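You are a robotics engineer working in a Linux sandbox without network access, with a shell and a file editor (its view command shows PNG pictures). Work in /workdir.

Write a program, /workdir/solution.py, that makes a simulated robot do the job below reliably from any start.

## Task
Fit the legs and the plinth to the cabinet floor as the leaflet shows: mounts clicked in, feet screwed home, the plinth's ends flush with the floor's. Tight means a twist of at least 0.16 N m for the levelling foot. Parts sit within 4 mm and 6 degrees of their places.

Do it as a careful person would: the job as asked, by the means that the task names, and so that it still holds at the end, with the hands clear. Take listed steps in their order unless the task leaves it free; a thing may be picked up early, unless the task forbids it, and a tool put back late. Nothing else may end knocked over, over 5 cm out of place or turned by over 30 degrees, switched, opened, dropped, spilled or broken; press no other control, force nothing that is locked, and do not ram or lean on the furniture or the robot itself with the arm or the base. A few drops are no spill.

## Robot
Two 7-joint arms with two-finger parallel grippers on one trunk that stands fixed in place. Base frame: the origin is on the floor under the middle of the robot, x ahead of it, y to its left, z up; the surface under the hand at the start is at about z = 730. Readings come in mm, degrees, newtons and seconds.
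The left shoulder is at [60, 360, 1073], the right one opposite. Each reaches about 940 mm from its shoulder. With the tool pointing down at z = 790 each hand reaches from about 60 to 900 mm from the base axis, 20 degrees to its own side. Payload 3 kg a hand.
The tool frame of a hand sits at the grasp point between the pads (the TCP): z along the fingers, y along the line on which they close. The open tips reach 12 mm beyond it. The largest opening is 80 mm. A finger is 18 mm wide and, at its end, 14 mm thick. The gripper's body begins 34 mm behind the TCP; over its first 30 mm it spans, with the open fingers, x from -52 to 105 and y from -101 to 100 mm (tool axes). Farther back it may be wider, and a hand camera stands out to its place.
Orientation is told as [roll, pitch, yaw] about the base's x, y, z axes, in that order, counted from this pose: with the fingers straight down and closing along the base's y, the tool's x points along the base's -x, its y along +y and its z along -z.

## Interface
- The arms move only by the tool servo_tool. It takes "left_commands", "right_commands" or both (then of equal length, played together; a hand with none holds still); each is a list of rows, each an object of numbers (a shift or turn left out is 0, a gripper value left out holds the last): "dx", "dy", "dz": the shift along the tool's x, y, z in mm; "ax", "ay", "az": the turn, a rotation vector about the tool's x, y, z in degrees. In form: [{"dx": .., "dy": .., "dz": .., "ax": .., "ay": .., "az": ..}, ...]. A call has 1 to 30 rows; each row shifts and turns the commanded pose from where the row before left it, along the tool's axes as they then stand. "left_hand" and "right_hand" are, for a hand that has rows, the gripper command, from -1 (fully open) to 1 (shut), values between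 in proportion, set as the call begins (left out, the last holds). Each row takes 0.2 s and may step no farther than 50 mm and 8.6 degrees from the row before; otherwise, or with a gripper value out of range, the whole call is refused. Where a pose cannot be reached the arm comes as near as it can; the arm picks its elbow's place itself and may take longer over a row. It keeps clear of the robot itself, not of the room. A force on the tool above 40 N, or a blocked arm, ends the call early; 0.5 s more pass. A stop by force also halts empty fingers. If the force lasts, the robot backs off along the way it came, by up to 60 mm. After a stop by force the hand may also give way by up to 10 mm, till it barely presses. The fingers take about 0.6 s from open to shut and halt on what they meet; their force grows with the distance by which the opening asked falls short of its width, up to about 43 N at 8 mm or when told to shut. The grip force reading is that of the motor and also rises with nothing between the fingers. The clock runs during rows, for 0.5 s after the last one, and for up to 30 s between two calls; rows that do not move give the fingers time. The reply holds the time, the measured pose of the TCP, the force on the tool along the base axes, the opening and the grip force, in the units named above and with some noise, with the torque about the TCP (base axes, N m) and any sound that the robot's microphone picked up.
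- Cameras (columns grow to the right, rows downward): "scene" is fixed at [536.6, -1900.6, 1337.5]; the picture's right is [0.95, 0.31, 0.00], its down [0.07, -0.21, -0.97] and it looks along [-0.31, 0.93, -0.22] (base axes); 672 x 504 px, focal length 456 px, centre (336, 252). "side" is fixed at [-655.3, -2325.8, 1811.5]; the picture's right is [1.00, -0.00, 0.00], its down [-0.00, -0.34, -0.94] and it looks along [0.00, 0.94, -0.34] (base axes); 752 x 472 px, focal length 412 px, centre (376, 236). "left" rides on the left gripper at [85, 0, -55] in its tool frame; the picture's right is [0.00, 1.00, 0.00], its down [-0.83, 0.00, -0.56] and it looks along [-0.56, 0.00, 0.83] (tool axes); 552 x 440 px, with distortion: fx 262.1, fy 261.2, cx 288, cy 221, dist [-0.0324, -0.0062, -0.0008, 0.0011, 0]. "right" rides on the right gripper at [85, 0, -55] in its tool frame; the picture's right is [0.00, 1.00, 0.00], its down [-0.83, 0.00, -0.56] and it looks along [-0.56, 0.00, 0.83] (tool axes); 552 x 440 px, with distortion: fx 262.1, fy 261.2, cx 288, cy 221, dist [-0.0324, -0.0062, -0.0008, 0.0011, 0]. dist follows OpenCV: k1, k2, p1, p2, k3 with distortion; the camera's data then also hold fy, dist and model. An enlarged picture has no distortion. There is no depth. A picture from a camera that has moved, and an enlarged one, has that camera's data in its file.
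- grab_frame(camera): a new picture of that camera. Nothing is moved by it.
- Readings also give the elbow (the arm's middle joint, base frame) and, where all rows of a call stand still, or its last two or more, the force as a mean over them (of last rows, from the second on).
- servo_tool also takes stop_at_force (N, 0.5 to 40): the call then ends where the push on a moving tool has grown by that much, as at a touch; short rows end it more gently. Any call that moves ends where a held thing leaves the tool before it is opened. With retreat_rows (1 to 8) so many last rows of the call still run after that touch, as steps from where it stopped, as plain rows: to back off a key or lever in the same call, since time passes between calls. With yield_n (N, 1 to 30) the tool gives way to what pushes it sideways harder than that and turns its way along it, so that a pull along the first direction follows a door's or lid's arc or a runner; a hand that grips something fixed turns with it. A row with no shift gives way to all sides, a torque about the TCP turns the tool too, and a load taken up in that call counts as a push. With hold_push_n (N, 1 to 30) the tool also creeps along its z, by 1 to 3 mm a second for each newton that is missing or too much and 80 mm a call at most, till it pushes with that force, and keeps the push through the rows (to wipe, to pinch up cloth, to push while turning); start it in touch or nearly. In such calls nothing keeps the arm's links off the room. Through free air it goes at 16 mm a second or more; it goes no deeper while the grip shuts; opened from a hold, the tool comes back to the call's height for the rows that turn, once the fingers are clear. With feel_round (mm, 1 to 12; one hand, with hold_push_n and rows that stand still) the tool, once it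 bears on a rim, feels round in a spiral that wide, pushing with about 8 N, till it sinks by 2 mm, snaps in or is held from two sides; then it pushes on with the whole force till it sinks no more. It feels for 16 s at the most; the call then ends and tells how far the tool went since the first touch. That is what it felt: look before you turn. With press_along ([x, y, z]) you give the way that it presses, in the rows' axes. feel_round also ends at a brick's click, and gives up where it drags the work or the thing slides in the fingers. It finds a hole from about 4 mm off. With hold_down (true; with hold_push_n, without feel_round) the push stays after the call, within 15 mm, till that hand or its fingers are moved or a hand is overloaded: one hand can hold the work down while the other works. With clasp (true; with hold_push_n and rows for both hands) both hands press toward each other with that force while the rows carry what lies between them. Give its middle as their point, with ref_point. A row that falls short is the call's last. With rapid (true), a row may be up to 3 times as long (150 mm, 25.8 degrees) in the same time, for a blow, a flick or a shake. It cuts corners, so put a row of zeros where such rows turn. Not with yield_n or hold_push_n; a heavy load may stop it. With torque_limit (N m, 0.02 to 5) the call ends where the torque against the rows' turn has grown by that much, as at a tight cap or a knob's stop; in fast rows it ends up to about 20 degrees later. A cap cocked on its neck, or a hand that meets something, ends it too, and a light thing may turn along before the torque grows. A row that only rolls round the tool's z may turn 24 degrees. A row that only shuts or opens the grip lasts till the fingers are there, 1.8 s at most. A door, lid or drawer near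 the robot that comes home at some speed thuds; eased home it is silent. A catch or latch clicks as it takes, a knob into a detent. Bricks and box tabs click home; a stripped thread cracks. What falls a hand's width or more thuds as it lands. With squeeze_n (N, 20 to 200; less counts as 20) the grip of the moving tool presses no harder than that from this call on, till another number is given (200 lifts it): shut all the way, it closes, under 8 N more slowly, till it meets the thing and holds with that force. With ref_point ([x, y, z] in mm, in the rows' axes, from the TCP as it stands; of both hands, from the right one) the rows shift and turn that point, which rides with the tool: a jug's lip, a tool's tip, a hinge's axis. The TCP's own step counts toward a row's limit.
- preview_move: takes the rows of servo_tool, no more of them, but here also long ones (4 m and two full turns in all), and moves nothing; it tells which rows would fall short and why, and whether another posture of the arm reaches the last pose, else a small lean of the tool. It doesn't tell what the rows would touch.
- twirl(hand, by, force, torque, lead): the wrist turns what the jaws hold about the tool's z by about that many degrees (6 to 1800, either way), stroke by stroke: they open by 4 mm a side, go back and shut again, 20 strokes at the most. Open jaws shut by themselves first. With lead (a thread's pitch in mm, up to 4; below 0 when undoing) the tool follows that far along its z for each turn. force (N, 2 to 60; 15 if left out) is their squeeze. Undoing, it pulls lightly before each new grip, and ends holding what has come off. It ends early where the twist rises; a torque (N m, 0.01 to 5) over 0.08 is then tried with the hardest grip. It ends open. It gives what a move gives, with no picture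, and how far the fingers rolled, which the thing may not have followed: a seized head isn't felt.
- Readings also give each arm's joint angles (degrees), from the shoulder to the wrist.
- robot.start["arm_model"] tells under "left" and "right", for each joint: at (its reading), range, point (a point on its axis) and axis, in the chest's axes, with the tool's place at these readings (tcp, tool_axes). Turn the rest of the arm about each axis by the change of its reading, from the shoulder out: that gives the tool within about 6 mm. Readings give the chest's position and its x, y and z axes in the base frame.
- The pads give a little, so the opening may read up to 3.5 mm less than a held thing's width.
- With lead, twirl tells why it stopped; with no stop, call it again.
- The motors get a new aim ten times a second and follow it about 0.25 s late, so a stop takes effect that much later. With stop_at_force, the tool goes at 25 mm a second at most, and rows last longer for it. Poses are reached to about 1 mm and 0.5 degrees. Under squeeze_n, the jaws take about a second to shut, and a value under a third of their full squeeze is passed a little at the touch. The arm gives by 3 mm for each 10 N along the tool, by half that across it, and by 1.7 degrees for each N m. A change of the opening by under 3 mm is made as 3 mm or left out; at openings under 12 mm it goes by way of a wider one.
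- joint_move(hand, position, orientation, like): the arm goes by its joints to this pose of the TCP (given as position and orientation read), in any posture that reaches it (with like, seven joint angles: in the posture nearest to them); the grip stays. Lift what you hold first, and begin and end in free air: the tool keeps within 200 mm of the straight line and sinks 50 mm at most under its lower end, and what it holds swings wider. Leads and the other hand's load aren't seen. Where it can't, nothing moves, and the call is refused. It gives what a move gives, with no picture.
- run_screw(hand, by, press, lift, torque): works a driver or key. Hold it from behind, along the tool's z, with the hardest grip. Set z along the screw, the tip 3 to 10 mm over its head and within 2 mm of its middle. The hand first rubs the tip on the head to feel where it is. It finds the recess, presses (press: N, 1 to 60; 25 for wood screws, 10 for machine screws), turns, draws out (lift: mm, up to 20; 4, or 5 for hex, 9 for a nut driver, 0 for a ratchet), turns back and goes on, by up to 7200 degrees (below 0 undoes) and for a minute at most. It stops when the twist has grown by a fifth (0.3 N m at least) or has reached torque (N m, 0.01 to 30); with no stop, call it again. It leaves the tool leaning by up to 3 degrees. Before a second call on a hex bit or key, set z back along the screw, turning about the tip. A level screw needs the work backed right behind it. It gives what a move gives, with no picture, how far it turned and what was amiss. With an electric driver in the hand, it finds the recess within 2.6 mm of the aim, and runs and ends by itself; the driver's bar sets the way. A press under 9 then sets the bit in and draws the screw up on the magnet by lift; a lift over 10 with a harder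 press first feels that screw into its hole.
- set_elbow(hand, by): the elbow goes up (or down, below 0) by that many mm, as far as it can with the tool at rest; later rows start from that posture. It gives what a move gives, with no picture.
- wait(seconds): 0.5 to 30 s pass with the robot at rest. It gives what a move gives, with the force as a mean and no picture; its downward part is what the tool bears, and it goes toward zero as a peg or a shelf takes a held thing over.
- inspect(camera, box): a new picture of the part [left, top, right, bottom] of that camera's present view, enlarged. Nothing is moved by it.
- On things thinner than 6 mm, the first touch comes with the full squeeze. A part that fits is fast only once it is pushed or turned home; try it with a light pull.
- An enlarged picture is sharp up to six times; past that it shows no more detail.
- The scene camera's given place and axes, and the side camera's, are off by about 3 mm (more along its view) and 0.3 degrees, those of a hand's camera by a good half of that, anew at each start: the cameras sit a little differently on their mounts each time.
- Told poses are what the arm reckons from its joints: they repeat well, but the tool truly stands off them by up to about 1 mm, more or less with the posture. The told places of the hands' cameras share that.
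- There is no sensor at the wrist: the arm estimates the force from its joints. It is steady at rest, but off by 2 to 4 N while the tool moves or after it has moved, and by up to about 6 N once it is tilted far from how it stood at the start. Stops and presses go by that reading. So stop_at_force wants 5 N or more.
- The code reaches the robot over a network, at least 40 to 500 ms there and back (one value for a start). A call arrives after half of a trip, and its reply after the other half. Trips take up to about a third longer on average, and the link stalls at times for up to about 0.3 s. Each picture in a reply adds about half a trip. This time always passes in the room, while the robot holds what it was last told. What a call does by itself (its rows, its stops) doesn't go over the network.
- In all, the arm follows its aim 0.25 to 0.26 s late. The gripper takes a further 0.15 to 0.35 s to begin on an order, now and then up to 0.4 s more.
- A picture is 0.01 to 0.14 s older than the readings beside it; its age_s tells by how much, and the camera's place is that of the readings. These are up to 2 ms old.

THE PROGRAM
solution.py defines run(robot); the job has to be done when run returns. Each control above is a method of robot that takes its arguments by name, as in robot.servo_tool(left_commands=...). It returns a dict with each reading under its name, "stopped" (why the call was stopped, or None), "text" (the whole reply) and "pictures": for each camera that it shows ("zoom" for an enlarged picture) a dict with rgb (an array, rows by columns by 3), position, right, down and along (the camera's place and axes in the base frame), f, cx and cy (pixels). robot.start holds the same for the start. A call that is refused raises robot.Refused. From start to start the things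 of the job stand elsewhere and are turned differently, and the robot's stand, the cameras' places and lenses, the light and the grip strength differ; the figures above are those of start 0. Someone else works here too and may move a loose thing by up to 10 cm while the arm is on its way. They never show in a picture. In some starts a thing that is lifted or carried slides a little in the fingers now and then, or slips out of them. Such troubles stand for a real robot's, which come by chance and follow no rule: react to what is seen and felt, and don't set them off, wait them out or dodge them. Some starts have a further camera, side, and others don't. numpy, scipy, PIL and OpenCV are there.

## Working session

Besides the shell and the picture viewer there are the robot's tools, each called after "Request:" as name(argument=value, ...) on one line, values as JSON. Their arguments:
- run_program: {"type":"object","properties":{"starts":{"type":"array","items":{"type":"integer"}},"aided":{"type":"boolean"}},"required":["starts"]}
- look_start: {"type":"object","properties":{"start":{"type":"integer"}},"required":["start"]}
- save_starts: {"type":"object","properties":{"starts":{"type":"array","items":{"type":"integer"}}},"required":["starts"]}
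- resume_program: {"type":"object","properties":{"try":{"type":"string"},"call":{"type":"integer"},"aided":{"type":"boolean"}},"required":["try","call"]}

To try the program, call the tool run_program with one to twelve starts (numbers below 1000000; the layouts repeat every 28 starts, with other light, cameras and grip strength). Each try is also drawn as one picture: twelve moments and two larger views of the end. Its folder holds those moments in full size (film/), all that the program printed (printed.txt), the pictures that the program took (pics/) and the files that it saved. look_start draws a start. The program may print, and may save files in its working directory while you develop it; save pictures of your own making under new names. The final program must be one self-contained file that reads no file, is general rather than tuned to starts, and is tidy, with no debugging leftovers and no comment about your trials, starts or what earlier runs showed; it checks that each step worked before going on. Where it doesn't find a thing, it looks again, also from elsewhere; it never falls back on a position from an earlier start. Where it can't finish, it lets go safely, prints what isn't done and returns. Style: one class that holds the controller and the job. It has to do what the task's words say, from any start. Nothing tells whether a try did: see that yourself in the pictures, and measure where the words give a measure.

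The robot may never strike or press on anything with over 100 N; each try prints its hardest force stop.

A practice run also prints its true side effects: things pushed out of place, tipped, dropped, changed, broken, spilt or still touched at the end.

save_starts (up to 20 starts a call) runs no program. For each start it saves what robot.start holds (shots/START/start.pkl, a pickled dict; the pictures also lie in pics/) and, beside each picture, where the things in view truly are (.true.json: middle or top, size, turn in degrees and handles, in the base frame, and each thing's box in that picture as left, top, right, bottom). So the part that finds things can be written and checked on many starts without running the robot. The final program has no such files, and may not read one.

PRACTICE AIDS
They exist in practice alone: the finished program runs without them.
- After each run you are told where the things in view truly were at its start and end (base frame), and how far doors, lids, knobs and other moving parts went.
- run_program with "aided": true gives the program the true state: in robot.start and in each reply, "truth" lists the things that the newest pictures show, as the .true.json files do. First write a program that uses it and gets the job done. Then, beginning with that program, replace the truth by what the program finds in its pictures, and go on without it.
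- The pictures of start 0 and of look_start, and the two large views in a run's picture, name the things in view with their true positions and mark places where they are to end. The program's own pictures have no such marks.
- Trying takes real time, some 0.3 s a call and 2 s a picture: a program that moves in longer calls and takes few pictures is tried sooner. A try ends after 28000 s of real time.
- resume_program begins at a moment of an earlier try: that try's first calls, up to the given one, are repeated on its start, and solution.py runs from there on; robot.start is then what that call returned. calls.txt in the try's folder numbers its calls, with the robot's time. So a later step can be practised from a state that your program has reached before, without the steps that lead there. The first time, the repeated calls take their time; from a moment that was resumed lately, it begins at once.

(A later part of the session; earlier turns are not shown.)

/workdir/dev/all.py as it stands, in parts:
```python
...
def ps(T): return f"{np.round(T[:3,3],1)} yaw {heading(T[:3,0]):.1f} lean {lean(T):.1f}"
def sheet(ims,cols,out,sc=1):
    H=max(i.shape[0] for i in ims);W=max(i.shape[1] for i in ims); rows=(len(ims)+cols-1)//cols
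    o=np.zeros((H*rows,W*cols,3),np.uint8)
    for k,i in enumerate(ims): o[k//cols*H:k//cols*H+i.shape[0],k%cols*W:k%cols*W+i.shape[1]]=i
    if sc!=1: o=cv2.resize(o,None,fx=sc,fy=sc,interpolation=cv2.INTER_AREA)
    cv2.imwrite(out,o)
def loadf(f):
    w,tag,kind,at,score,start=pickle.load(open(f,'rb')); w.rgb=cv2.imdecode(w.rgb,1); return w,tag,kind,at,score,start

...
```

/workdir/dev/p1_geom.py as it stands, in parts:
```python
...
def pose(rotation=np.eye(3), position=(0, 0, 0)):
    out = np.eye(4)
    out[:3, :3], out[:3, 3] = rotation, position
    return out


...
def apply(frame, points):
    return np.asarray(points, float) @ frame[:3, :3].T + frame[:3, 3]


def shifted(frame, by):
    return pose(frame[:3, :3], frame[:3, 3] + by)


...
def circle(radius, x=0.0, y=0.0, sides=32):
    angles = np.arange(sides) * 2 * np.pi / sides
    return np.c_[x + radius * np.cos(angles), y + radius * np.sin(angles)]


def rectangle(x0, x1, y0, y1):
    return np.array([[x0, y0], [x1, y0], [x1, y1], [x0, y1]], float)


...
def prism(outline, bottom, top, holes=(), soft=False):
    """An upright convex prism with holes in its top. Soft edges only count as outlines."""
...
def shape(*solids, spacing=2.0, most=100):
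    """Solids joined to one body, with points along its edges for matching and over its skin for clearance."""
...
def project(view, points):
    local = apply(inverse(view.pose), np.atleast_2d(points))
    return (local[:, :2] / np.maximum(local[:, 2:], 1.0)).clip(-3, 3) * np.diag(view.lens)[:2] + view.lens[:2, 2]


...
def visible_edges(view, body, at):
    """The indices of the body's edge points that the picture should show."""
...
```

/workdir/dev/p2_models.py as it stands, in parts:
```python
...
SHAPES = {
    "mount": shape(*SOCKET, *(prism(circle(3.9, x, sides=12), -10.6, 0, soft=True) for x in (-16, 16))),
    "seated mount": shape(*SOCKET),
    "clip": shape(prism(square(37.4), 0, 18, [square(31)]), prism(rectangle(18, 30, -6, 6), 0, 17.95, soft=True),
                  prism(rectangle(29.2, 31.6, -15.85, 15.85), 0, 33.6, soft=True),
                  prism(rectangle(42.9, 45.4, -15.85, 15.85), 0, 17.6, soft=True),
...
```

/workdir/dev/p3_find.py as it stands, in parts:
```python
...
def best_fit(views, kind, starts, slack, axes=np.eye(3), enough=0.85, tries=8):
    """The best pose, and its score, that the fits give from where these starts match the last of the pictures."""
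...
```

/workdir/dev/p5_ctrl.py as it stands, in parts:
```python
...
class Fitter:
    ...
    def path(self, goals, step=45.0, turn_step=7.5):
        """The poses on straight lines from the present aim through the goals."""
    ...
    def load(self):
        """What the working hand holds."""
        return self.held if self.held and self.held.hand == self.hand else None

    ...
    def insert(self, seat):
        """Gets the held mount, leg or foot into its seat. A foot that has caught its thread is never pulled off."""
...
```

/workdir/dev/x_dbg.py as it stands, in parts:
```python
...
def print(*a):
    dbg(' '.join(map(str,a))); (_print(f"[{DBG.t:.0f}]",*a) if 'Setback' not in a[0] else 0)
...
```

View /tmp/m1.png

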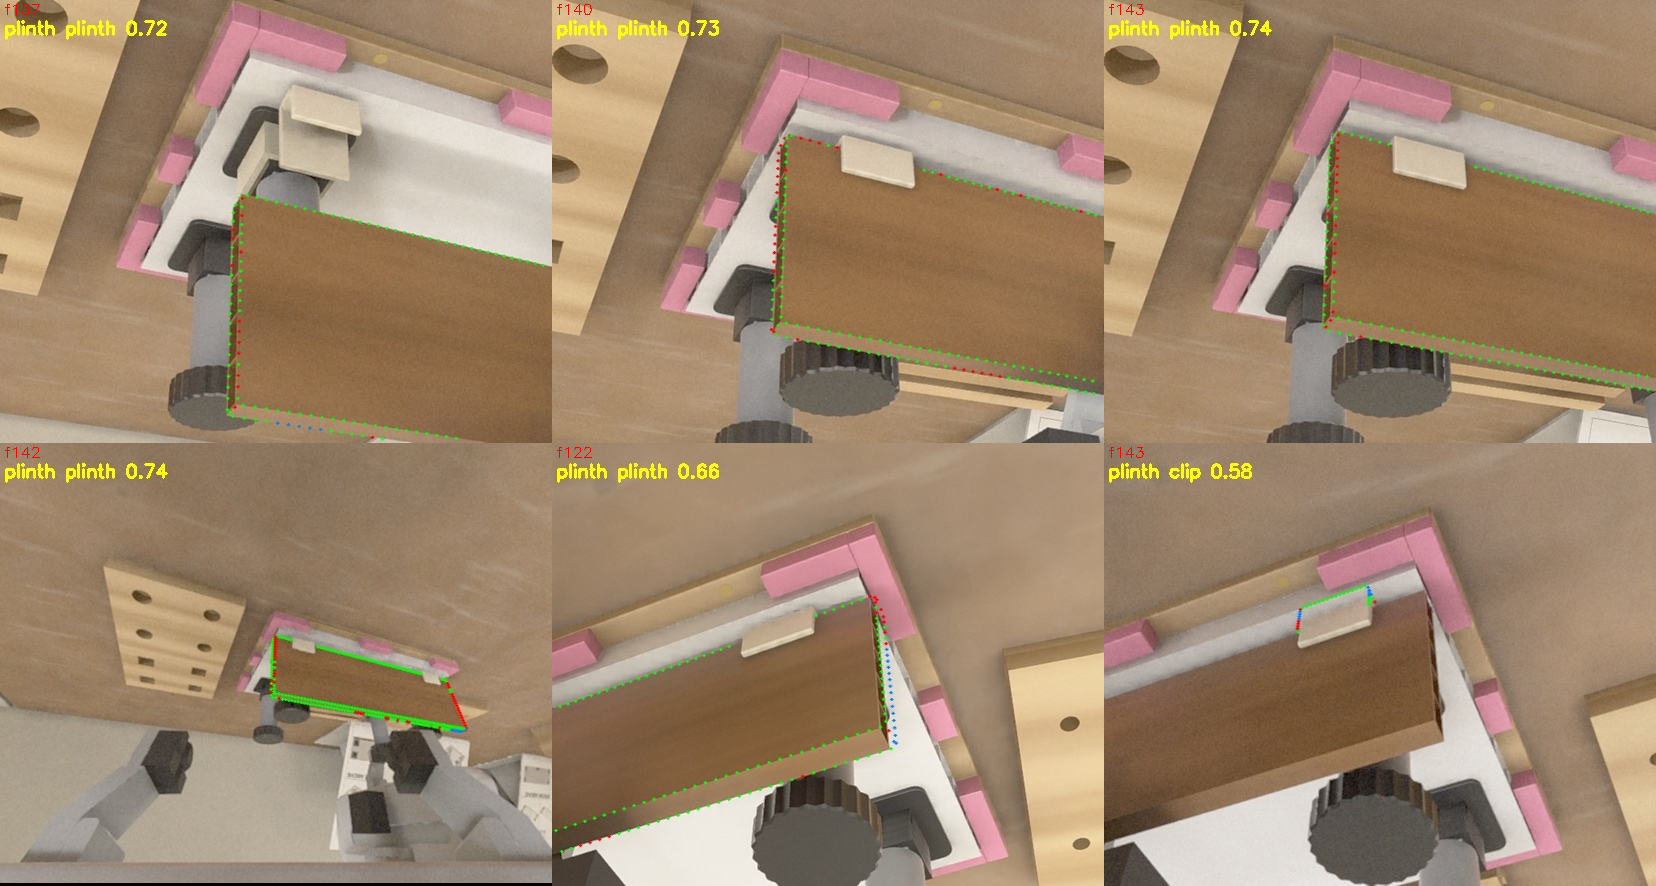

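```bash
cd /workdir; python3 - <<'E'
import json,glob
for s in (0,5,10,11,16):
    for c in ('scene','left','right'):
        d=json.load(open(f'shots/{s}/pics/000_{c}.true.json'))
        items=d if isinstance(d,list) else d.get('things',d)
        for t in items:
            if 'plinth' in str(t.get('name')) or 'floor' in str(t.get('name')): print(s,c,{k:v for k,v in t.items() if k!='box'})
E
cat dev/all.py | head -60; sed -n 100,316p dev/p1_geom.py
```

```text
0 scene {'name': 'plinth clip', 'centre': [471.0, 469.0, 747.0], 'size': [37.0, 64.0, 34.0], 'yaw': -102.0, 'tilt': 0, 'foot_top_z': [730.0, 764.0]}
0 scene {'name': 'plinth clip', 'centre': [392.0, 269.0, 747.0], 'size': [37.0, 64.0, 34.0], 'yaw': 45.0, 'tilt': 0, 'foot_top_z': [730.0, 764.0]}
0 scene {'name': 'plinth board', 'centre': [727.0, 181.0, 778.0], 'size': [300.0, 10.0, 85.0], 'yaw': -90.0, 'tilt': 0, 'foot_top_z': [736.0, 821.0]}
0 left {'name': 'plinth clip', 'centre': [471.0, 469.0, 747.0], 'size': [37.0, 64.0, 34.0], 'yaw': -102.0, 'tilt': 0, 'foot_top_z': [730.0, 764.0]}
0 left {'name': 'plinth clip', 'centre': [392.0, 269.0, 747.0], 'size': [37.0, 64.0, 34.0], 'yaw': 45.0, 'tilt': 0, 'foot_top_z': [730.0, 764.0]}
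0 left {'name': 'plinth board', 'centre': [727.0, 181.0, 778.0], 'size': [300.0, 10.0, 85.0], 'yaw': -90.0, 'tilt': 0, 'foot_top_z': [736.0, 821.0]}
0 right {'name': 'plinth clip', 'centre': [471.0, 469.0, 747.0], 'size': [37.0, 64.0, 34.0], 'yaw': -102.0, 'tilt': 0, 'foot_top_z': [730.0, 764.0]}
0 right {'name': 'plinth clip', 'centre': [392.0, 269.0, 747.0], 'size': [37.0, 64.0, 34.0], 'yaw': 45.0, 'tilt': 0, 'foot_top_z': [730.0, 764.0]}
0 right {'name': 'plinth board', 'centre': [727.0, 181.0, 778.0], 'size': [300.0, 10.0, 85.0], 'yaw': -90.0, 'tilt': 0, 'foot_top_z': [736.0, 821.0]}
5 scene {'name': 'plinth clip', 'centre': [412.0, 522.0, 747.0], 'size': [37.0, 64.0, 34.0], 'yaw': 90.0, 'tilt': 0, 'foot_top_z': [730.0, 764.0]}
5 scene {'name': 'plinth clip', 'centre': [389.0, 283.0, 747.0], 'size': [37.0, 64.0, 34.0], 'yaw': 37.0, 'tilt': 0, 'foot_top_z': [730.0, 764.0]}
5 scene {'name': 'plinth board', 'centre': [719.0, 274.0, 778.0], 'size': [300.0, 10.0, 85.0], 'yaw': -88.0, 'tilt': 0, 'foot_top_z': [736.0, 821.0]}
5 scene {'name': 'cabinet floor', 'centre': [586.0, 250.0, 747.0], 'size': [300.0, 180.0, 17.0], 'yaw': -90.0, 'tilt': 0, 'foot_top_z': [739.0, 756.0]}
5 left {'name': 'plinth clip', 'centre': [412.0, 522.0, 747.0], 'size': [37.0, 64.0, 34.0], 'yaw': 90.0, 'tilt': 0, 'foot_top_z': [730.0, 764.0]}
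5 left {'name': 'plinth clip', 'centre': [389.0, 283.0, 747.0], 'size': [37.0, 64.0, 34.0], 'yaw': 37.0, 'tilt': 0, 'foot_top_z': [730.0, 764.0]}
5 left {'name': 'plinth board', 'centre': [719.0, 274.0, 778.0], 'size': [300.0, 10.0, 85.0], 'yaw': -88.0, 'tilt': 0, 'foot_top_z': [736.0, 821.0]}
5 left {'name': 'cabinet floor', 'centre': [586.0, 250.0, 747.0], 'size': [300.0, 180.0, 17.0], 'yaw': -90.0, 'tilt': 0, 'foot_top_z': [739.0, 756.0]}
5 right {'name': 'plinth clip', 'centre': [412.0, 522.0, 747.0], 'size': [37.0, 64.0, 34.0], 'yaw': 90.0, 'tilt': 0, 'foot_top_z': [730.0, 764.0]}
5 right {'name': 'plinth clip', 'centre': [389.0, 283.0, 747.0], 'size': [37.0, 64.0, 34.0], 'yaw': 37.0, 'tilt': 0, 'foot_top_z': [730.0, 764.0]}
5 right {'name': 'plinth board', 'centre': [719.0, 274.0, 778.0], 'size': [300.0, 10.0, 85.0], 'yaw': -88.0, 'tilt': 0, 'foot_top_z': [736.0, 821.0]}
5 right {'name': 'cabinet floor', 'centre': [586.0, 250.0, 747.0], 'size': [300.0, 180.0, 17.0], 'yaw': -90.0, 'tilt': 0, 'foot_top_z': [739.0, 756.0]}
10 scene {'name': 'plinth clip', 'centre': [506.0, 390.0, 747.0], 'size': [37.0, 64.0, 34.0], 'yaw': -58.0, 'tilt': 0, 'foot_top_z': [730.0, 764.0]}
10 scene {'name': 'plinth clip', 'centre': [402.0, 196.0, 747.0], 'size': [37.0, 64.0, 34.0], 'yaw': 137.0, 'tilt': 0, 'foot_top_z': [730.0, 764.0]}
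10 scene {'name': 'plinth board', 'centre': [716.0, 35.0, 778.0], 'size': [300.0, 10.0, 85.0], 'yaw': -90.0, 'tilt': 0, 'foot_top_z': [736.0, 821.0]}
10 left {'name': 'plinth clip', 'centre': [506.0, 390.0, 747.0], 'size': [37.0, 64.0, 34.0], 'yaw': -58.0, 'tilt': 0, 'foot_top_z': [730.0, 764.0]}
10 left {'name': 'plinth clip', 'centre': [402.0, 196.0, 747.0], 'size': [37.0, 64.0, 34.0], 'yaw': 137.0, 'tilt': 0, 'foot_top_z': [730.0, 764.0]}
10 left {'name': 'plinth board', 'centre': [716.0, 35.0, 778.0], 'size': [300.0, 10.0, 85.0], 'yaw': -90.0, 'tilt': 0, 'foot_top_z': [736.0, 821.0]}
10 right {'name': 'plinth clip', 'centre': [506.0, 390.0, 747.0], 'size': [37.0, 64.0, 34.0], 'yaw': -58.0, 'tilt': 0, 'foot_top_z': [730.0, 764.0]}
10 right {'name': 'plinth clip', 'centre': [402.0, 196.0, 747.0], 'size': [37.0, 64.0, 34.0], 'yaw': 137.0, 'tilt': 0, 'foot_top_z': [730.0, 764.0]}
10 right {'name': 'plinth board', 'centre': [716.0, 35.0, 778.0], 'size': [300.0, 10.0, 85.0], 'yaw': -90.0, 'tilt': 0, 'foot_top_z': [736.0, 821.0]}
11 scene {'name': 'plinth clip', 'centre': [495.0, 366.0, 747.0], 'size': [37.0, 64.0, 34.0], 'yaw': 61.0, 'tilt': 0, 'foot_top_z': [730.0, 764.0]}
11 scene {'name': 'plinth clip', 'centre': [446.0, 252.0, 747.0], 'size': [37.0, 64.0, 34.0], 'yaw': 59.0, 'tilt': 0, 'foot_top_z': [730.0, 764.0]}
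11 scene {'name': 'plinth board', 'centre': [714.0, 23.0, 778.0], 'size': [300.0, 10.0, 85.0], 'yaw': -90.0, 'tilt': 0, 'foot_top_z': [736.0, 821.0]}
11 left {'name': 'plinth clip', 'centre': [495.0, 366.0, 747.0], 'size': [37.0, 64.0, 34.0], 'yaw': 61.0, 'tilt': 0, 'foot_top_z': [730.0, 764.0]}
11 left {'name': 'plinth clip', 'centre': [446.0, 252.0, 747.0], 'size': [37.0, 64.0, 34.0], 'yaw': 59.0, 'tilt': 0, 'foot_top_z': [730.0, 764.0]}
11 left {'name': 'plinth board', 'centre': [714.0, 23.0, 778.0], 'size': [300.0, 10.0, 85.0], 'yaw': -90.0, 'tilt': 0, 'foot_top_z': [736.0, 821.0]}
11 right {'name': 'plinth clip', 'centre': [495.0, 366.0, 747.0], 'size': [37.0, 64.0, 34.0], 'yaw': 61.0, 'tilt': 0, 'foot_top_z': [730.0, 764.0]}
11 right {'name': 'plinth clip', 'centre': [446.0, 252.0, 747.0], 'size': [37.0, 64.0, 34.0], 'yaw': 59.0, 'tilt': 0, 'foot_top_z': [730.0, 764.0]}
11 right {'name': 'plinth board', 'centre': [714.0, 23.0, 778.0], 'size': [300.0, 10.0, 85.0], 'yaw': -90.0, 'tilt': 0, 'foot_top_z': [736.0, 821.0]}
16 scene {'name': 'plinth clip', 'centre': [510.0, 537.0, 747.0], 'size': [37.0, 64.0, 34.0], 'yaw': 139.0, 'tilt': 0, 'foot_top_z': [730.0, 764.0]}
16 scene {'name': 'plinth clip', 'centre': [709.0, 583.0, 747.0], 'size': [37.0, 64.0, 34.0], 'yaw': -39.0, 'tilt': 0, 'foot_top_z': [730.0, 764.0]}
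16 scene {'name': 'plinth board', 'centre': [726.0, 180.0, 778.0], 'size': [300.0, 10.0, 85.0], 'yaw': -83.0, 'tilt': 0, 'foot_top_z': [736.0, 821.0]}
16 scene {'name': 'cabinet floor', 'centre': [586.0, 150.0, 747.0], 'size': [300.0, 180.0, 17.0], 'yaw': -90.0, 'tilt': 0, 'foot_top_z': [739.0, 756.0]}
16 left {'name': 'plinth clip', 'centre': [510.0, 537.0, 747.0], 'size': [37.0, 64.0, 34.0], 'yaw': 139.0, 'tilt': 0, 'foot_top_z': [730.0, 764.0]}
16 left {'name': 'plinth clip', 'centre': [709.0, 583.0, 747.0], 'size': [37.0, 64.0, 34.0], 'yaw': -39.0, 'tilt': 0, 'foot_top_z': [730.0, 764.0]}
16 left {'name': 'plinth board', 'centre': [726.0, 180.0, 778.0], 'size': [300.0, 10.0, 85.0], 'yaw': -83.0, 'tilt': 0, 'foot_top_z': [736.0, 821.0]}
16 left {'name': 'cabinet floor', 'centre': [586.0, 150.0, 747.0], 'size': [300.0, 180.0, 17.0], 'yaw': -90.0, 'tilt': 0, 'foot_top_z': [739.0, 756.0]}
16 right {'name': 'plinth clip', 'centre': [510.0, 537.0, 747.0], 'size': [37.0, 64.0, 34.0], 'yaw': 139.0, 'tilt': 0, 'foot_top_z': [730.0, 764.0]}
16 right {'name': 'plinth clip', 'centre': [709.0, 583.0, 747.0], 'size': [37.0, 64.0, 34.0], 'yaw': -39.0, 'tilt': 0, 'foot_top_z': [730.0, 764.0]}
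16 right {'name': 'plinth board', 'centre': [726.0, 180.0, 778.0], 'size': [300.0, 10.0, 85.0], 'yaw': -83.0, 'tilt': 0, 'foot_top_z': [736.0, 821.0]}
16 right {'name': 'cabinet floor', 'centre': [586.0, 150.0, 747.0], 'size': [300.0, 180.0, 17.0], 'yaw': -90.0, 'tilt': 0, 'foot_top_z': [739.0, 756.0]}
import glob,json,pickle,time,sys
DEBUG=0
exec(compile("".join(open(f).read() for f in sorted(glob.glob("/workdir/dev/p[0-8]_*.py"))),"src","exec"))
sys.path.insert(0,'/workdir/dev')
from truth import things as true_things
KIND={'leg mount':'mount','plinth clip':'clip','cabinet leg':'leg','levelling foot':'foot','plinth board':'plinth'}
def true_parts(s):
    out=[]
    for t in true_things(s%28):
        k=KIND.get(t['name'])
        if k:
            R=turn(Z,t['yaw']-90*(k=='clip')+90*(k=='plinth')); c=np.array(t['centre'])
            out.append(Record(kind=k,centre=c,tilt=t['tilt'],pose=pose(R,c-R@SHAPES[k].middle),yaw=t['yaw']))
    return out
def load_view(f):
    d=json.load(open(f[:-4]+'.json')); d['rgb']=cv2.imread(f)[:,:,::-1].copy(); return make_view(d)
def survey_views(run,skip=0):
    fs=sorted(f for f in glob.glob(f'/workdir/runs/{run}/pics/*.png') if ('left' in f or 'right' in f) and '/000_' not in f)[skip:skip+8]
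    out=[]
    for f in fs:
        v=load_view(f); v.hand='left' if 'left' in f else 'right'
        v.blockers=[(box_body(np.vstack([finger_boxes(80),PALM_BOXES[:1]])),v.pose@inverse(CAMERA))]
        out.append(v)
    return out
def ps(T): return f"{np.round(T[:3,3],1)} yaw {heading(T[:3,0]):.1f} lean {lean(T):.1f}"
def sheet(ims,cols,out,sc=1):
    H=max(i.shape[0] for i in ims);W=max(i.shape[1] for i in ims); rows=(len(ims)+cols-1)//cols
    o=np.zeros((H*rows,W*cols,3),np.uint8)
    for k,i in enumerate(ims): o[k//cols*H:k//cols*H+i.shape[0],k%cols*W:k%cols*W+i.shape[1]]=i
    if sc!=1: o=cv2.resize(o,None,fx=sc,fy=sc,interpolation=cv2.INTER_AREA)
    cv2.imwrite(out,o)
def loadf(f):
    w,tag,kind,at,score,start=pickle.load(open(f,'rb')); w.rgb=cv2.imdecode(w.rgb,1); return w,tag,kind,at,score,start

def loadstate(run,t):
    fs=glob.glob(f'/workdir/runs/{run}/state_*.pkl'); p=min(fs,key=lambda f:abs(float(f.split('_')[-1][:-4])-t))
    f=Fitter.__new__(Fitter); vars(f).update(pickle.load(open(p,'rb'))); return f
def dbg(*a): pass
dbg_plan=dbg_fit=dbg_state=dbg_things=dbg_stray=dbg
def pic_view(f):
    v=load_view(f); v.hand='left' if 'left' in f else 'right'
    v.blockers=[(box_body(np.vstack([finger_boxes(80),PALM_BOXES[:1]])),v.pose@inverse(CAMERA))]
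    return v
def last_survey(run,t):
    """the 8 wide views taken last before time t"""
    calls=[l.split() for l in open(f'/workdir/runs/{run}/calls.txt')]
    n=sum(1 for c in calls if len(c)>3 and c[3].startswith('grab_frame') and float(c[1])<=t)
    fs=sorted((f for f in glob.glob(f'/workdir/runs/{run}/pics/*.png') if ('left' in f or 'right' in f) and '/000_' not in f),key=lambda f:int(f.split('/')[-1].split('_')[0]))
    return [pic_view(f) for f in fs[n-8:n]]
def crops(views,p,n=2,half=70,sc=3):
    out=[]
    for v in sorted(views,key=lambda v:apart(v.pose[:3,3],p))[:n]:
        c=project(v,np.array(p,float))[0].astype(int)
        im=cv2.copyMakeBorder(((v.rgb[:,:,::-1]/255.)**0.6*255).astype(np.uint8),200,200,200,200,cv2.BORDER_CONSTANT)[c[1]+200-half:c[1]+200+half,c[0]+200-half:c[0]+200+half]
        out.append(cv2.resize(im,None,fx=sc,fy=sc,interpolation=cv2.INTER_CUBIC))
    return out
    along = unit(np.roll(outline, -1, 0) - outline)
    walls = np.c_[along[:, 1], -along[:, 0], np.zeros(len(outline))]
    lower, upper = (np.c_[outline, np.full(len(outline), z)] for z in (bottom, top))
    edges = []
    for i in range(len(outline)):
        j = (i + 1) % len(outline)
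        edges.append((upper[i], upper[j], Z, walls[i], soft))
        edges.append((lower[i], lower[j], -Z, walls[i], soft))
        edges.append((lower[j], upper[j], walls[i], walls[j], soft or len(outline) > 4))
    for hole in holes:
        rim = np.c_[hole, np.full(len(hole), top)]
        for a, b in zip(rim, np.roll(rim, -1, 0)):
            edges.append((a, b, Z, np.cross(Z, unit(b - a)), soft))
    offsets = np.r_[(walls * lower).sum(1), top, -bottom]
    return Record(corners=np.vstack([lower, upper]), normals=np.vstack([walls, Z, -Z]), offsets=offsets, edges=edges)


def rod(radius, x, bottom, top):
    """An upright cylinder of which only the sides count as edges."""
    solid = prism(circle(radius, x, sides=16), bottom, top)
    solid.edges = solid.edges[2::3]
    return solid


def shape(*solids, spacing=2.0, most=100):
    """Solids joined to one body, with points along its edges for matching and over its skin for clearance."""
    rows, skin = [], []
    for solid in solids:
        for a, b, face, other, outline_only in solid.edges:
            count = int(np.clip(np.linalg.norm(b - a) / spacing + 0.37, 1, most))
            for share in (np.arange(count) + 0.5) / count:
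                rows.append(np.r_[a + share * (b - a), unit(b - a), face, other, outline_only])
        skin.append(solid.corners)
    rows = np.array(rows)
    skin = np.vstack(skin + [rows[:, :3]])
    skin = skin[np.unique(np.round(skin / 4), axis=0, return_index=True)[1]]
    corners = np.vstack([solid.corners for solid in solids])
    return Record(solids=solids, points=rows[:, :3], tangents=rows[:, 3:6], faces=rows[:, 6:9], others=rows[:, 9:12],
                  outline_only=rows[:, 12] > 0, skin=skin, corners=corners,
                  middle=(corners.min(0) + corners.max(0)) / 2)


def hidden(solids, points, eye, grow=-0.1):
    """Which points lie behind or inside the solids, seen from the eye."""
    out = np.zeros(len(points), bool)
    for solid in solids:
        outside = points @ solid.normals.T - (solid.offsets + grow)
        rate = (eye - points) @ solid.normals.T
        crossing = -outside / np.where(np.abs(rate) < 1e-9, 1e-9, rate)
        enters = np.where(rate < -1e-9, crossing, 0).max(1).clip(0)
        leaves = np.where(rate < -1e-9, 1, crossing).min(1).clip(None, 1)
        out |= enters < leaves
    return out


# ---------------------------------------------------------------- pictures

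def make_view(picture):
    """A picture without distortion, its camera's pose (x right, y down, z along) and what stands in front of it."""
    axes = Rotation.from_matrix(np.c_[picture["right"], picture["down"], picture["along"]]).as_matrix()
    fx, fy = picture["f"], picture.get("fy", picture["f"])
    lens = np.array([[fx, 0, picture["cx"] - 0.5], [0, fy, picture["cy"] - 0.5], Z])
    rgb = np.asarray(picture["rgb"])
    size = rgb.shape[1::-1]
    if np.any(picture.get("dist", 0)):
        maps = cv2.initUndistortRectifyMap(lens, np.array(picture["dist"], float), None, lens, size, cv2.CV_32FC1)
        rgb = cv2.remap(rgb, *maps, cv2.INTER_CUBIC, borderMode=cv2.BORDER_REPLICATE)
    return Record(rgb=rgb, pose=pose(axes, picture["position"]), lens=lens, size=np.array(size),
                  blurred={}, blockers=[])


def project(view, points):
    local = apply(inverse(view.pose), np.atleast_2d(points))
    return (local[:, :2] / np.maximum(local[:, 2:], 1.0)).clip(-3, 3) * np.diag(view.lens)[:2] + view.lens[:2, 2]


def in_picture(view, pixels, border=2):
    return ((pixels >= border) & (pixels <= view.size - 1 - border)).all(1)


def blocked(view, points):
    out = np.zeros(len(points), bool)
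    for body, at in view.blockers:
        back = inverse(at)
        out |= hidden(body.solids, apply(back, points), apply(back, view.pose[:3, 3]), grow=0.6)
    return out


def log_image(view, step=1):
    if step not in view.blurred:
        view.blurred[step] = np.log(cv2.GaussianBlur(view.rgb.astype(np.float32), (0, 0), 0.8 * step) + 14)
    return view.blurred[step]


def sample(image, pixels):
    return cv2.remap(image, pixels.astype(np.float32), None, cv2.INTER_LINEAR, borderMode=cv2.BORDER_REPLICATE)


def edge_marks(image, faint):
    """An image's edges as the cosine and sine of twice their direction, so that crossing edges cancel."""
    gx, gy = cv2.Sobel(image, -1, 0, 1), cv2.Sobel(image, -1, 1, 0)
    xx, yy, xy = (cv2.GaussianBlur(cv2.transform(item, np.ones((1, 3))), (0, 0), 0.7)
                  for item in (gx * gx, gy * gy, gx * gy))
    return np.stack([yy - xx, -2 * xy]) / (cv2.dilate(xx + yy, np.ones((3, 3))) + faint)


def visible_edges(view, body, at):
    """The indices of the body's edge points that the picture should show."""
    eye = apply(inverse(at), view.pose[:3, 3])
    facing, other = (((eye - body.points) * normals).sum(1) > 0 for normals in (body.faces, body.others))
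    index = np.flatnonzero(np.where(body.outline_only, facing ^ other, facing | other))
    index = index[in_picture(view, project(view, apply(at, body.points[index])), 3)]
    index = index[~hidden(body.solids, body.points[index], eye)]
    return index[~blocked(view, apply(at, body.points[index]))]


def edge_stencil(view, body, at):
    """The pixels of the body's visible edges, and their directions in the form of edge marks."""
    index = visible_edges(view, body, at)[::2]
    points = apply(at, body.points[index])
    pixels = project(view, points)
    along = project(view, points + 0.1 * body.tangents[index] @ at[:3, :3].T) - pixels
    doubled = 2 * np.arctan2(along[:, 0], along[:, 1])
    return pixels, np.float32([np.cos(doubled), np.sin(doubled)]) / (len(index) + 20)


def slides(view, body, starts, spread):
    """The starts, shifted to where the picture matches their edges, best first. Spread: covariance of the shift."""
    shown = body.points[visible_edges(view, body, starts[0])]
    if len(shown) < 3:
        return starts
    centre = apply(starts[0], shown.mean(0))
    rates = (project(view, centre + np.eye(3)) - project(view, centre)).T
    step = int(np.clip(0.7 * np.linalg.norm(rates, 2) + 0.5, 1, 4))
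    lateral = rates @ spread @ rates.T / step ** 2
    reach = int(min(3.5 * np.sqrt(lateral.diagonal().max()) + 1, 45))
    offsets = np.mgrid[-reach:reach + 1, -reach:reach + 1][::-1].transpose(1, 2, 0)
    likely = np.exp(-0.01 * (offsets @ np.linalg.inv(lateral) * offsets).sum(2))
    marks = np.pad(edge_marks(log_image(view, step)[::step, ::step].copy(), 0.04), ((0, 0), (reach,) * 2, (reach,) * 2))
    windows = np.lib.stride_tricks.sliding_window_view(marks, likely.shape, (1, 2))
    ray, found = unit(centre - view.pose[:3, 3]), [(0, starts[0])]
    deeper = 1.5 * ray / np.sqrt(ray @ np.linalg.solve(spread, ray))
    for start in (shifted(start, k * deeper) for start in starts for k in ((0, 1, -1) if deeper @ ray > 3 else (0,))):
        pixels, stencil = edge_stencil(view, body, start)
        columns, rows = np.int32(pixels / step).T
        merit = np.einsum("ij,ijkl->kl", stencil, windows[:, rows, columns]) * likely
        peaks = (merit == ndimage.maximum_filter(merit, 5)) & (merit > 0.75 * merit.max())
        found += [(value, shifted(start, spread @ rates.T @ np.linalg.solve(lateral, offset) / step))
                  for value, offset in zip(merit[peaks], offsets[peaks])]
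    return [start for _, start in sorted(found, key=lambda each: -each[0])]


def match_edges(view, body, at, reach):
    """For the body's visible edge points: how far (mm, across the edge) the picture shows an edge, and how clearly."""
    index = visible_edges(view, body, at)
    if len(index) < 3:
        return None
    points, tangents = apply(at, body.points[index]), body.tangents[index] @ at[:3, :3].T
    across = unit(np.cross(points - view.pose[:3, 3], tangents))
    pixels = project(view, points)
    along = unit(project(view, points + 0.1 * tangents) - pixels)
    normal = along[:, ::-1] * [1, -1]
    scale = ((project(view, points + 0.1 * across) - pixels) * normal).sum(1) / 0.1
    normal, scale = normal * np.sign(scale)[:, None], np.abs(scale).clip(1e-3)
    span = max(reach * np.median(scale), 2.0)
    step = 1 if span < 12 else 2 if span < 26 else 4
    offsets = np.arange(-int(span / step) - 3, int(span / step) + 4) * step
    lines = pixels[:, None] + offsets[None, :, None] * normal[:, None]
    profile = sum(sample(log_image(view, step), lines + k * step * along[:, None]) for k in (-1.5, 0, 1.5)) / 3
    slope = np.linalg.norm(profile[:, 2:] - profile[:, :-2], axis=2) / np.sqrt(3)
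    before, here, after = slope[:, :-2], slope[:, 1:-1], slope[:, 2:]
    merit = (here >= before) * (here >= after) * here / (here + 0.12) * np.exp(-(offsets[2:-2] / span) ** 2)
    rows, best = np.arange(len(index)), merit.argmax(1)
    before, here, after = before[rows, best], here[rows, best], after[rows, best]
    between = 0.5 * (after - before) / np.maximum(2 * here - before - after, 1e-6)
    peak = offsets[2:-2][best] + step * between.clip(-1, 1)
    return Record(index=index, points=points, across=across, miss=peak / scale, grain=1 / np.median(scale),
                  clarity=here ** 2 / (here ** 2 + 0.045 ** 2) * (merit[rows, best] > 0))


def edge_terms(found, about, reach):
    """Rows, residuals and robust weights of the least squares problem for a small turn about a point and a shift."""
    rows = np.c_[np.cross(found.points - about, found.across) * np.pi / 180, found.across]
    spread = max(reach / 3, 0.6 * found.grain)
    weight = found.clarity / (1 + (found.miss / spread) ** 2) ** 2 / max(spread, 0.3) ** 2
    return rows, found.miss, weight


def fit_pose(views, body, start, slack, reaches=(4, 3, 2, 2, 1.2, 0.8, 0.6), axes=np.eye(3)):
    """Moves a body till its edges lie on the pictures'. Slack: expected error of the start about and along the axes."""
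    at, about = start, apply(start, body.middle)
    both = np.kron(np.eye(2), axes)
    prior = both @ np.diag(1 / np.square(slack)) @ both.T
    for reach in reaches:
        centre = apply(at, body.middle)
        matrix, vector = prior.copy(), -prior @ np.r_[turn_between(start, at), centre - about]
        for view in views:
            found = match_edges(view, body, at, reach)
            if found:
                rows, miss, weight = edge_terms(found, centre, reach)
                matrix += (rows.T * weight) @ rows
                vector += (rows.T * weight) @ miss
        step = np.linalg.solve(matrix, vector)
        rotation = Rotation.from_rotvec(step[:3], degrees=True).as_matrix() @ at[:3, :3]
        at = pose(rotation, centre + step[3:] - rotation @ body.middle)
    return at


def edge_score(views, body, at, within=0.6):
    """The share of the body's visible edges that the pictures confirm."""
    marks = []
    for view in views:
        found = match_edges(view, body, at, 1.5 * within)
        if found:
            marks.append(found.clarity * np.exp(-(found.miss / max(within, found.grain)) ** 2))
    marks = np.concatenate(marks or [[]])
    return float(marks.sum() / max(len(marks), 25))
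```

```bash
cd /workdir; cat > /tmp/pl1.py <<'E'
import sys; sys.path.insert(0,'/workdir/dev')
exec(open('/workdir/dev/all.py').read())
ims=[]
for r,n in (('049_start33',137),('049_start33',143),('049_start38',122),('049_start38',131),('049_start39',182),('049_start38',162)):
    w,tag,kind,at,score,start=loadf(f'/workdir/runs/{r}/f{n:03d}.pkl')
    b=SHAPES['plinth']; idx=visible_edges(w,b,at); P=b.points[idx]
    e=np.abs(b.tangents[idx][:,2])>0.9
    px=project(w,apply(at,P[e])); c=px.mean(0).astype(int)
    sc=4; h=70; 
    im=cv2.copyMakeBorder(w.rgb[:,:,::-1],100,100,100,100,cv2.BORDER_CONSTANT)[c[1]+100-h:c[1]+100+h,c[0]+100-h//2:c[0]+100+h//2]
    im=cv2.resize(((im/255.)**0.7*255).astype(np.uint8),None,fx=sc,fy=sc,interpolation=cv2.INTER_CUBIC)
    for p in px: cv2.circle(im,tuple(((p-c+[h//2,h]+0.5)*sc).astype(int)),1,(0,255,0),-1)
    ims.append(im)
    print(r,n,w.rgb.shape,w.lens[0,0],np.linalg.norm(w.pose[:3,3]-apply(at,P[e]).mean(0)),ps(at))
sheet(ims,6,'/tmp/m1.png')
E
python3 /tmp/pl1.py
```

```text
049_start33 137 (443, 552, 3) 850.7 304.34110000882043 [507.6 250.4 819.7] yaw -0.1 lean 0.4
049_start33 143 (443, 552, 3) 850.7 321.06313021232114 [508.7 247.4 760.2] yaw 0.0 lean 0.7
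049_start38 122 (443, 552, 3) 851.2 315.8395185415827 [510.2  54.3 764.2] yaw 0.2 lean 0.2
049_start38 131 (443, 552, 3) 850.7 317.3211245092224 [510.   50.  764.3] yaw 0.1 lean 0.2
049_start39 182 (443, 552, 3) 850.7 324.38763323668417 [510.2   2.7 760.4] yaw 179.8 lean 0.3
049_start38 162 (443, 552, 3) 1036.4 388.87398765745064 [510.8  51.5 762.1] yaw 0.1 lean 0.4
```

View /tmp/m1.png

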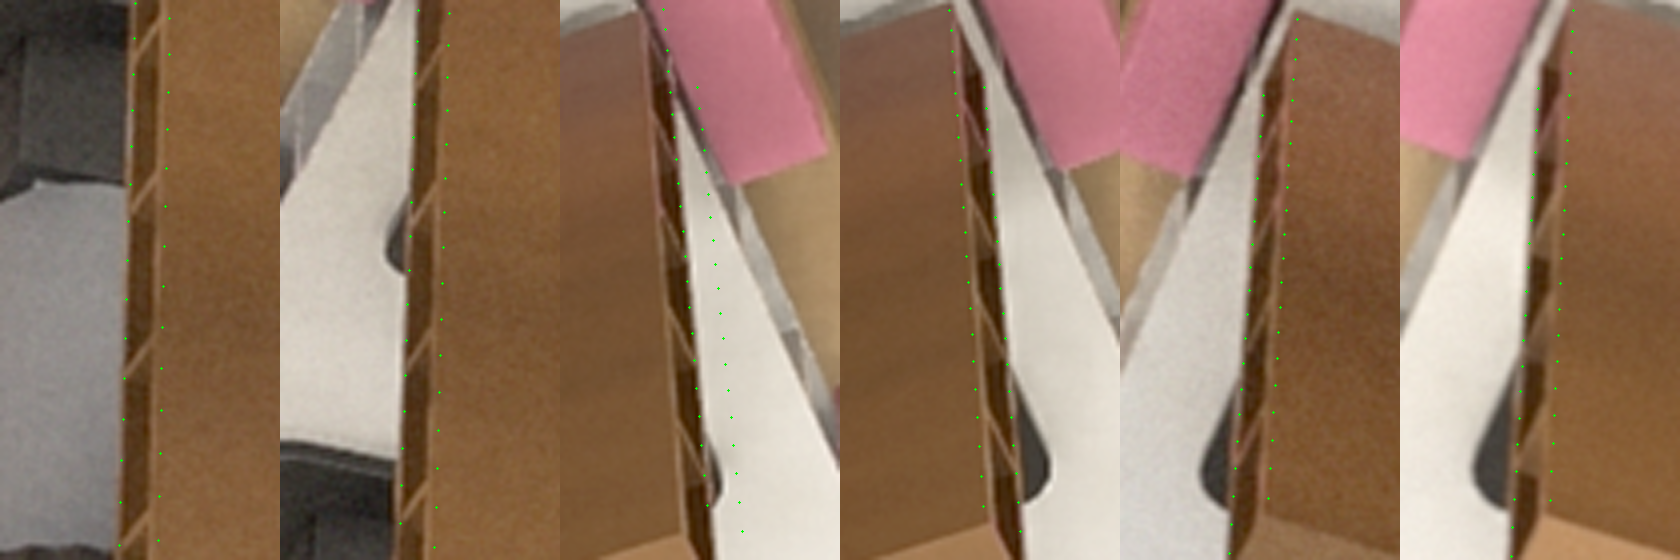

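```bash
cd /workdir; cat > /tmp/pl2.py <<'E'
import sys,re; sys.path.insert(0,'/workdir/dev')
exec(open('/workdir/dev/all.py').read())
for r in sorted(glob.glob('/workdir/runs/04[89]_*')):
    L=[l for l in open(r+'/log.txt') if ' plinth plinth ' in l]
    ns=[int(re.search(r'f(\d+) ',l).group(1)) for l in L]
    out=[]
    for a,b in zip(ns[::2],ns[1::2]):
        wide,_,_,at,score,exp=loadf(f'{r}/f{a:03d}.pkl'); close=loadf(f'{r}/f{b:03d}.pkl')[0]
        fits=[best_fit([wide,close],'plinth',[shifted(at,d*at[:3,1])],[1,.2,.1,.02,0.5,0.5],tries=2) for d in (0,-4,4)]
        bst=max(fits,key=lambda f:f[1])
        out.append(f"{score:.2f}>{bst[1]:.2f}:{(bst[0]-at)[1,3]:+.1f}"+("!" if abs((bst[0]-at)[1,3])>1.5 else "")+f"({sorted(f[1] for f in fits if abs((f[0]-bst[0])[1,3])>1.5 or f is bst)[-2:][0]:.2f})")
    print(r[-11:],' '.join(out),flush=True)
E
time python3 /tmp/pl2.py
```

```text
048_start28 
048_start30 0.75>0.75:-0.0(0.69) 0.71>0.71:-0.1(0.69) 0.68>0.70:+0.0(0.65) 0.81>0.81:+0.0(0.74)
048_start31 0.65>0.71:-1.2(0.60) 0.61>0.61:-0.2(0.58) 0.67>0.68:+0.0(0.67)
048_start34 0.72>0.73:+0.0(0.66) 0.62>0.63:-3.1!(0.61) 0.70>0.70:+0.1(0.68) 0.61>0.64:-3.1!(0.61) 0.73>0.73:+0.0(0.70) 0.65>0.64:-0.0(0.61) 0.67>0.68:-0.0(0.67)
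048_start35 0.68>0.68:-0.2(0.64) 0.67>0.67:-0.0(0.64) 0.67>0.68:+0.0(0.64) 0.74>0.74:+0.1(0.69)
048_start40 0.61>0.62:-0.1(0.58) 0.61>0.62:+0.1(0.60) 0.63>0.63:-0.2(0.60) 0.63>0.65:-0.0(0.62)
048_start42 0.69>0.69:-0.1(0.64) 0.63>0.64:-1.4(0.55) 0.63>0.63:-0.0(0.62) 0.65>0.66:+0.0(0.64)
048_start47 0.68>0.68:-0.0(0.66) 0.68>0.69:+0.9(0.66) 0.68>0.68:-0.0(0.64) 0.63>0.64:+0.0(0.63)
048_start48 0.60>0.61:-0.1(0.56) 0.63>0.63:-0.4(0.60) 0.62>0.62:-0.3(0.60) 0.63>0.63:-1.3(0.60) 0.63>0.63:-0.3(0.60) 0.62>0.63:-0.2(0.60) 0.62>0.62:-0.1(0.59) 0.63>0.63:-0.2(0.60) 0.66>0.67:-0.4(0.64)
048_start49 0.62>0.64:-1.0(0.59) 0.71>0.71:-0.0(0.67) 0.77>0.77:-0.0(0.73)
048_start54 0.71>0.72:-0.0(0.65) 0.73>0.73:-0.1(0.69) 0.68>0.70:-0.0(0.67) 0.70>0.72:-0.1(0.67) 0.68>0.70:-0.0(0.66) 0.71>0.71:+0.1(0.68) 0.67>0.71:+0.0(0.67) 0.70>0.70:-0.0(0.67) 0.67>0.70:+0.1(0.66) 0.76>0.75:-0.0(0.64) 0.76>0.75:-0.3(0.71) 0.71>0.74:-0.1(0.71) 0.71>0.74:-0.2(0.69) 0.69>0.72:+0.0(0.69) 0.77>0.78:-0.0(0.72)
048_start55 0.68>0.73:-2.7!(0.63) 0.72>0.73:-0.0(0.67) 0.75>0.75:-0.0(0.72) 0.64>0.66:-0.0(0.64)
049_start28 0.74>0.74:-0.0(0.70) 0.71>0.74:-0.0(0.70) 0.77>0.78:-0.0(0.71) 0.68>0.69:+0.0(0.68) 0.76>0.77:+0.1(0.71)
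049_start32 0.76>0.77:-0.2(0.74) 0.80>0.80:+0.0(0.78) 0.72>0.72:-0.0(0.69) 0.77>0.77:-0.1(0.75) 0.69>0.73:-3.1!(0.69) 0.77>0.77:-0.0(0.73) 0.71>0.72:-0.0(0.69) 0.82>0.82:-0.0(0.77)
049_start33 0.72>0.72:-0.1(0.66) 0.73>0.74:-0.0(0.67) 0.74>0.76:-3.2!(0.75)
049_start36 0.75>0.76:+0.1(0.71) 0.78>0.78:-0.1(0.74) 0.71>0.72:+0.1(0.69) 0.76>0.77:+0.1(0.73)
049_start38 0.68>0.71:-1.2(0.63) 0.70>0.72:+0.0(0.65) 0.66>0.69:-2.9!(0.66) 0.69>0.71:-0.0(0.67) 0.71>0.73:+0.1(0.66) 0.69>0.70:-0.1(0.65) 0.70>0.70:-0.0(0.66) 0.70>0.71:-0.1(0.65) 0.69>0.71:-0.2(0.66) 0.70>0.70:-0.1(0.67) 0.70>0.70:+0.0(0.65) 0.71>0.71:-0.0(0.65) 0.60>0.60:+0.1(0.59) 0.70>0.70:+0.0(0.66) 0.61>0.60:-0.0(0.59) 0.73>0.73:+0.1(0.70)
049_start39 0.68>0.68:-0.1(0.63) 0.64>0.69:-1.2(0.64) 0.67>0.67:-0.0(0.63) 0.70>0.69:-0.0(0.64) 0.68>0.69:-0.2(0.64) 0.67>0.67:-0.0(0.64) 0.68>0.69:+0.1(0.64) 0.72>0.72:-0.0(0.65) 0.66>0.65:-0.0(0.60) 0.69>0.69:+0.1(0.64) 0.69>0.70:-0.0(0.63) 0.62>0.65:-1.2(0.58) 0.67>0.67:-0.0(0.63) 0.67>0.67:-0.0(0.63) 0.64>0.65:-0.0(0.61) 0.77>0.77:-0.0(0.74)
049_start44 0.63>0.63:-0.0(0.59) 0.68>0.68:-0.1(0.65) 0.61>0.60:+0.0(0.60) 0.66>0.65:+0.1(0.62) 0.64>0.64:+0.0(0.62) 0.70>0.71:+0.1(0.68)
049_start45 0.70>0.70:+0.1(0.65) 0.68>0.69:-0.2(0.66) 0.64>0.66:+0.0(0.63) 0.70>0.70:-0.1(0.66) 0.65>0.67:+0.0(0.64) 0.77>0.78:+0.1(0.75)
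049_start51 0.73>0.73:+0.2(0.66) 0.73>0.73:-0.0(0.69) 0.69>0.71:+1.0(0.62) 0.73>0.74:+0.1(0.71)
049_start56 0.73>0.77:+0.5(0.68) 0.75>0.76:-0.1(0.70) 0.72>0.73:-0.0(0.69) 0.75>0.75:-0.1(0.71) 0.72>0.72:-0.1(0.71) 0.76>0.79:-3.0!(0.77)
049_start57 0.68>0.68:-0.1(0.61) 0.74>0.74:+0.0(0.73) 0.77>0.78:+0.1(0.77)
049_start70 0.71>0.72:+0.0(0.65) 0.77>0.78:+0.1(0.73) 0.79>0.79:+0.2(0.76) 0.77>0.79:-0.8(0.75)
real	0m40.758s
user	0m36.959s
sys	0m0.610s
```

```bash
cd /workdir; cat > /tmp/pl3.py <<'E'
import sys,re; sys.path.insert(0,'/workdir/dev')
exec(open('/workdir/dev/all.py').read())
def board(wall):
    solid = prism(rectangle(-5, 5, -150, 150), 0, 85)
    solid.edges = [(*edge[:4], index % 3 == 2) for index, edge in enumerate(solid.edges)]
    for x, y in product((-1, 1), repeat=2):
        foot = np.array([x * (5 - wall), y * 150, 0.0])
        solid.edges.append((foot, foot + 85 * Z, y * Y, -x * X, True))
    return solid
data=[]
for r in sorted(glob.glob('/workdir/runs/04[89]_*')):
    L=[l for l in open(r+'/log.txt') if ' plinth plinth ' in l]
    ns=[int(re.search(r'f(\d+) ',l).group(1)) for l in L]
    for a,b in list(zip(ns[::2],ns[1::2]))[-6:]:
        wide,_,_,at,score,exp=loadf(f'{r}/f{a:03d}.pkl'); close=loadf(f'{r}/f{b:03d}.pkl')[0]
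        data.append((r,a,wide,close,at,exp))
for wall in map(float,sys.argv[1:]):
    SHAPES['plinth']=shape(board(wall),spacing=4)
    M=[];S=[];out=[]
    for r,a,wide,close,at,exp in data:
        fits=[best_fit([wide,close],'plinth',[shifted(at,d*at[:3,1])],[1,.2,.1,.02,0.5,0.5],tries=2) for d in (0,-3.3,3.3)]
        bst=max(fits,key=lambda f:f[1])
        oth=[f[1] for f in fits if abs((f[0]-bst[0])[1,3])>1.5]
        M.append(bst[1]-max(oth) if oth else 0.1); S.append(bst[1])
        if abs((bst[0]-at)[1,3])>1.5 or M[-1]<0.015: out.append(f"{r[-11:]}/{a}:{(bst[0]-at)[1,3]:+.1f}({M[-1]:.3f})")
    print(wall,len(M),'score',np.mean(S).round(3),'margin',np.percentile(M,[0,5,25,50]).round(3),out,flush=True)
E
(python3 /tmp/pl3.py 0.6 1.5 > /tmp/o1 &  python3 /tmp/pl3.py 1.0 2.0 > /tmp/o2; wait); cat /tmp/o1 /tmp/o2
```

```text
0.6 107 score 0.71 margin [0.002 0.01  0.024 0.034] ['048_start31/146:+0.0(0.002)', '048_start34/125:-3.0(0.019)', '048_start34/131:-3.1(0.021)', '048_start34/140:-0.1(0.010)', '048_start42/185:-0.0(0.011)', '048_start42/188:+0.0(0.010)', '048_start47/120:+0.1(0.013)', '048_start55/166:-3.0(0.133)', '049_start32/166:-3.0(0.032)', '049_start33/142:-3.1(0.004)', '049_start36/135:+0.1(0.014)', '049_start38/158:+0.0(0.009)', '049_start39/178:-0.0(0.014)', '049_start44/144:+0.0(0.005)', '049_start44/150:+0.0(0.008)', '049_start56/154:-2.9(0.016)']
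1.5 107 score 0.718 margin [0.    0.007 0.026 0.042] ['048_start31/140:-1.5(0.070)', '048_start31/143:-0.2(0.004)', '048_start31/146:+2.5(0.004)', '048_start34/125:-3.1(0.006)', '048_start34/128:-1.6(0.076)', '048_start34/131:-3.1(0.013)', '048_start34/140:+2.7(0.004)', '048_start42/182:-1.5(0.039)', '048_start42/185:+0.0(0.008)', '048_start42/188:+0.1(0.012)', '048_start47/120:+0.3(0.014)', '048_start55/166:-2.4(0.037)', '049_start32/166:-3.0(0.042)', '049_start33/142:-0.1(0.000)', '049_start38/158:-0.1(0.004)', '049_start44/141:-0.1(0.012)', '049_start44/144:-0.0(0.012)', '049_start44/150:+0.0(0.009)', '049_start56/154:-0.2(0.011)']
1.0 107 score 0.713 margin [0.    0.006 0.024 0.038] ['048_start31/143:-0.2(0.012)', '048_start31/146:+2.7(0.000)', '048_start34/125:-3.1(0.016)', '048_start34/131:-3.1(0.017)', '048_start34/140:-0.1(0.009)', '048_start40/136:-0.3(0.005)', '048_start42/185:-0.0(0.005)', '048_start42/188:+0.0(0.012)', '048_start55/166:-3.0(0.133)', '049_start32/166:-2.9(0.038)', '049_start33/142:-3.0(0.002)', '049_start38/158:+0.0(0.012)', '049_start39/178:-0.0(0.013)', '049_start44/141:-0.1(0.009)', '049_start44/144:+0.0(0.010)', '049_start44/147:+0.0(0.008)', '049_start44/150:+0.0(0.002)', '049_start56/154:-2.8(0.000)']
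2.0 107 score 0.723 margin [0.001 0.008 0.03  0.048] ['048_start31/140:-1.6(0.068)', '048_start31/143:+2.4(0.001)', '048_start31/146:+2.4(0.007)', '048_start34/125:-0.5(0.003)', '048_start34/128:-1.7(0.105)', '048_start34/131:-2.7(0.014)', '048_start34/134:-0.0(0.014)', '048_start34/137:+0.0(0.014)', '048_start34/140:+2.6(0.005)', '048_start42/182:-1.6(0.035)', '048_start42/185:+0.5(0.008)', '048_start47/120:+0.5(0.009)', '048_start55/166:-2.6(0.048)', '049_start32/166:-3.0(0.048)', '049_start33/142:-0.1(0.005)', '049_start56/154:-0.1(0.014)']
```

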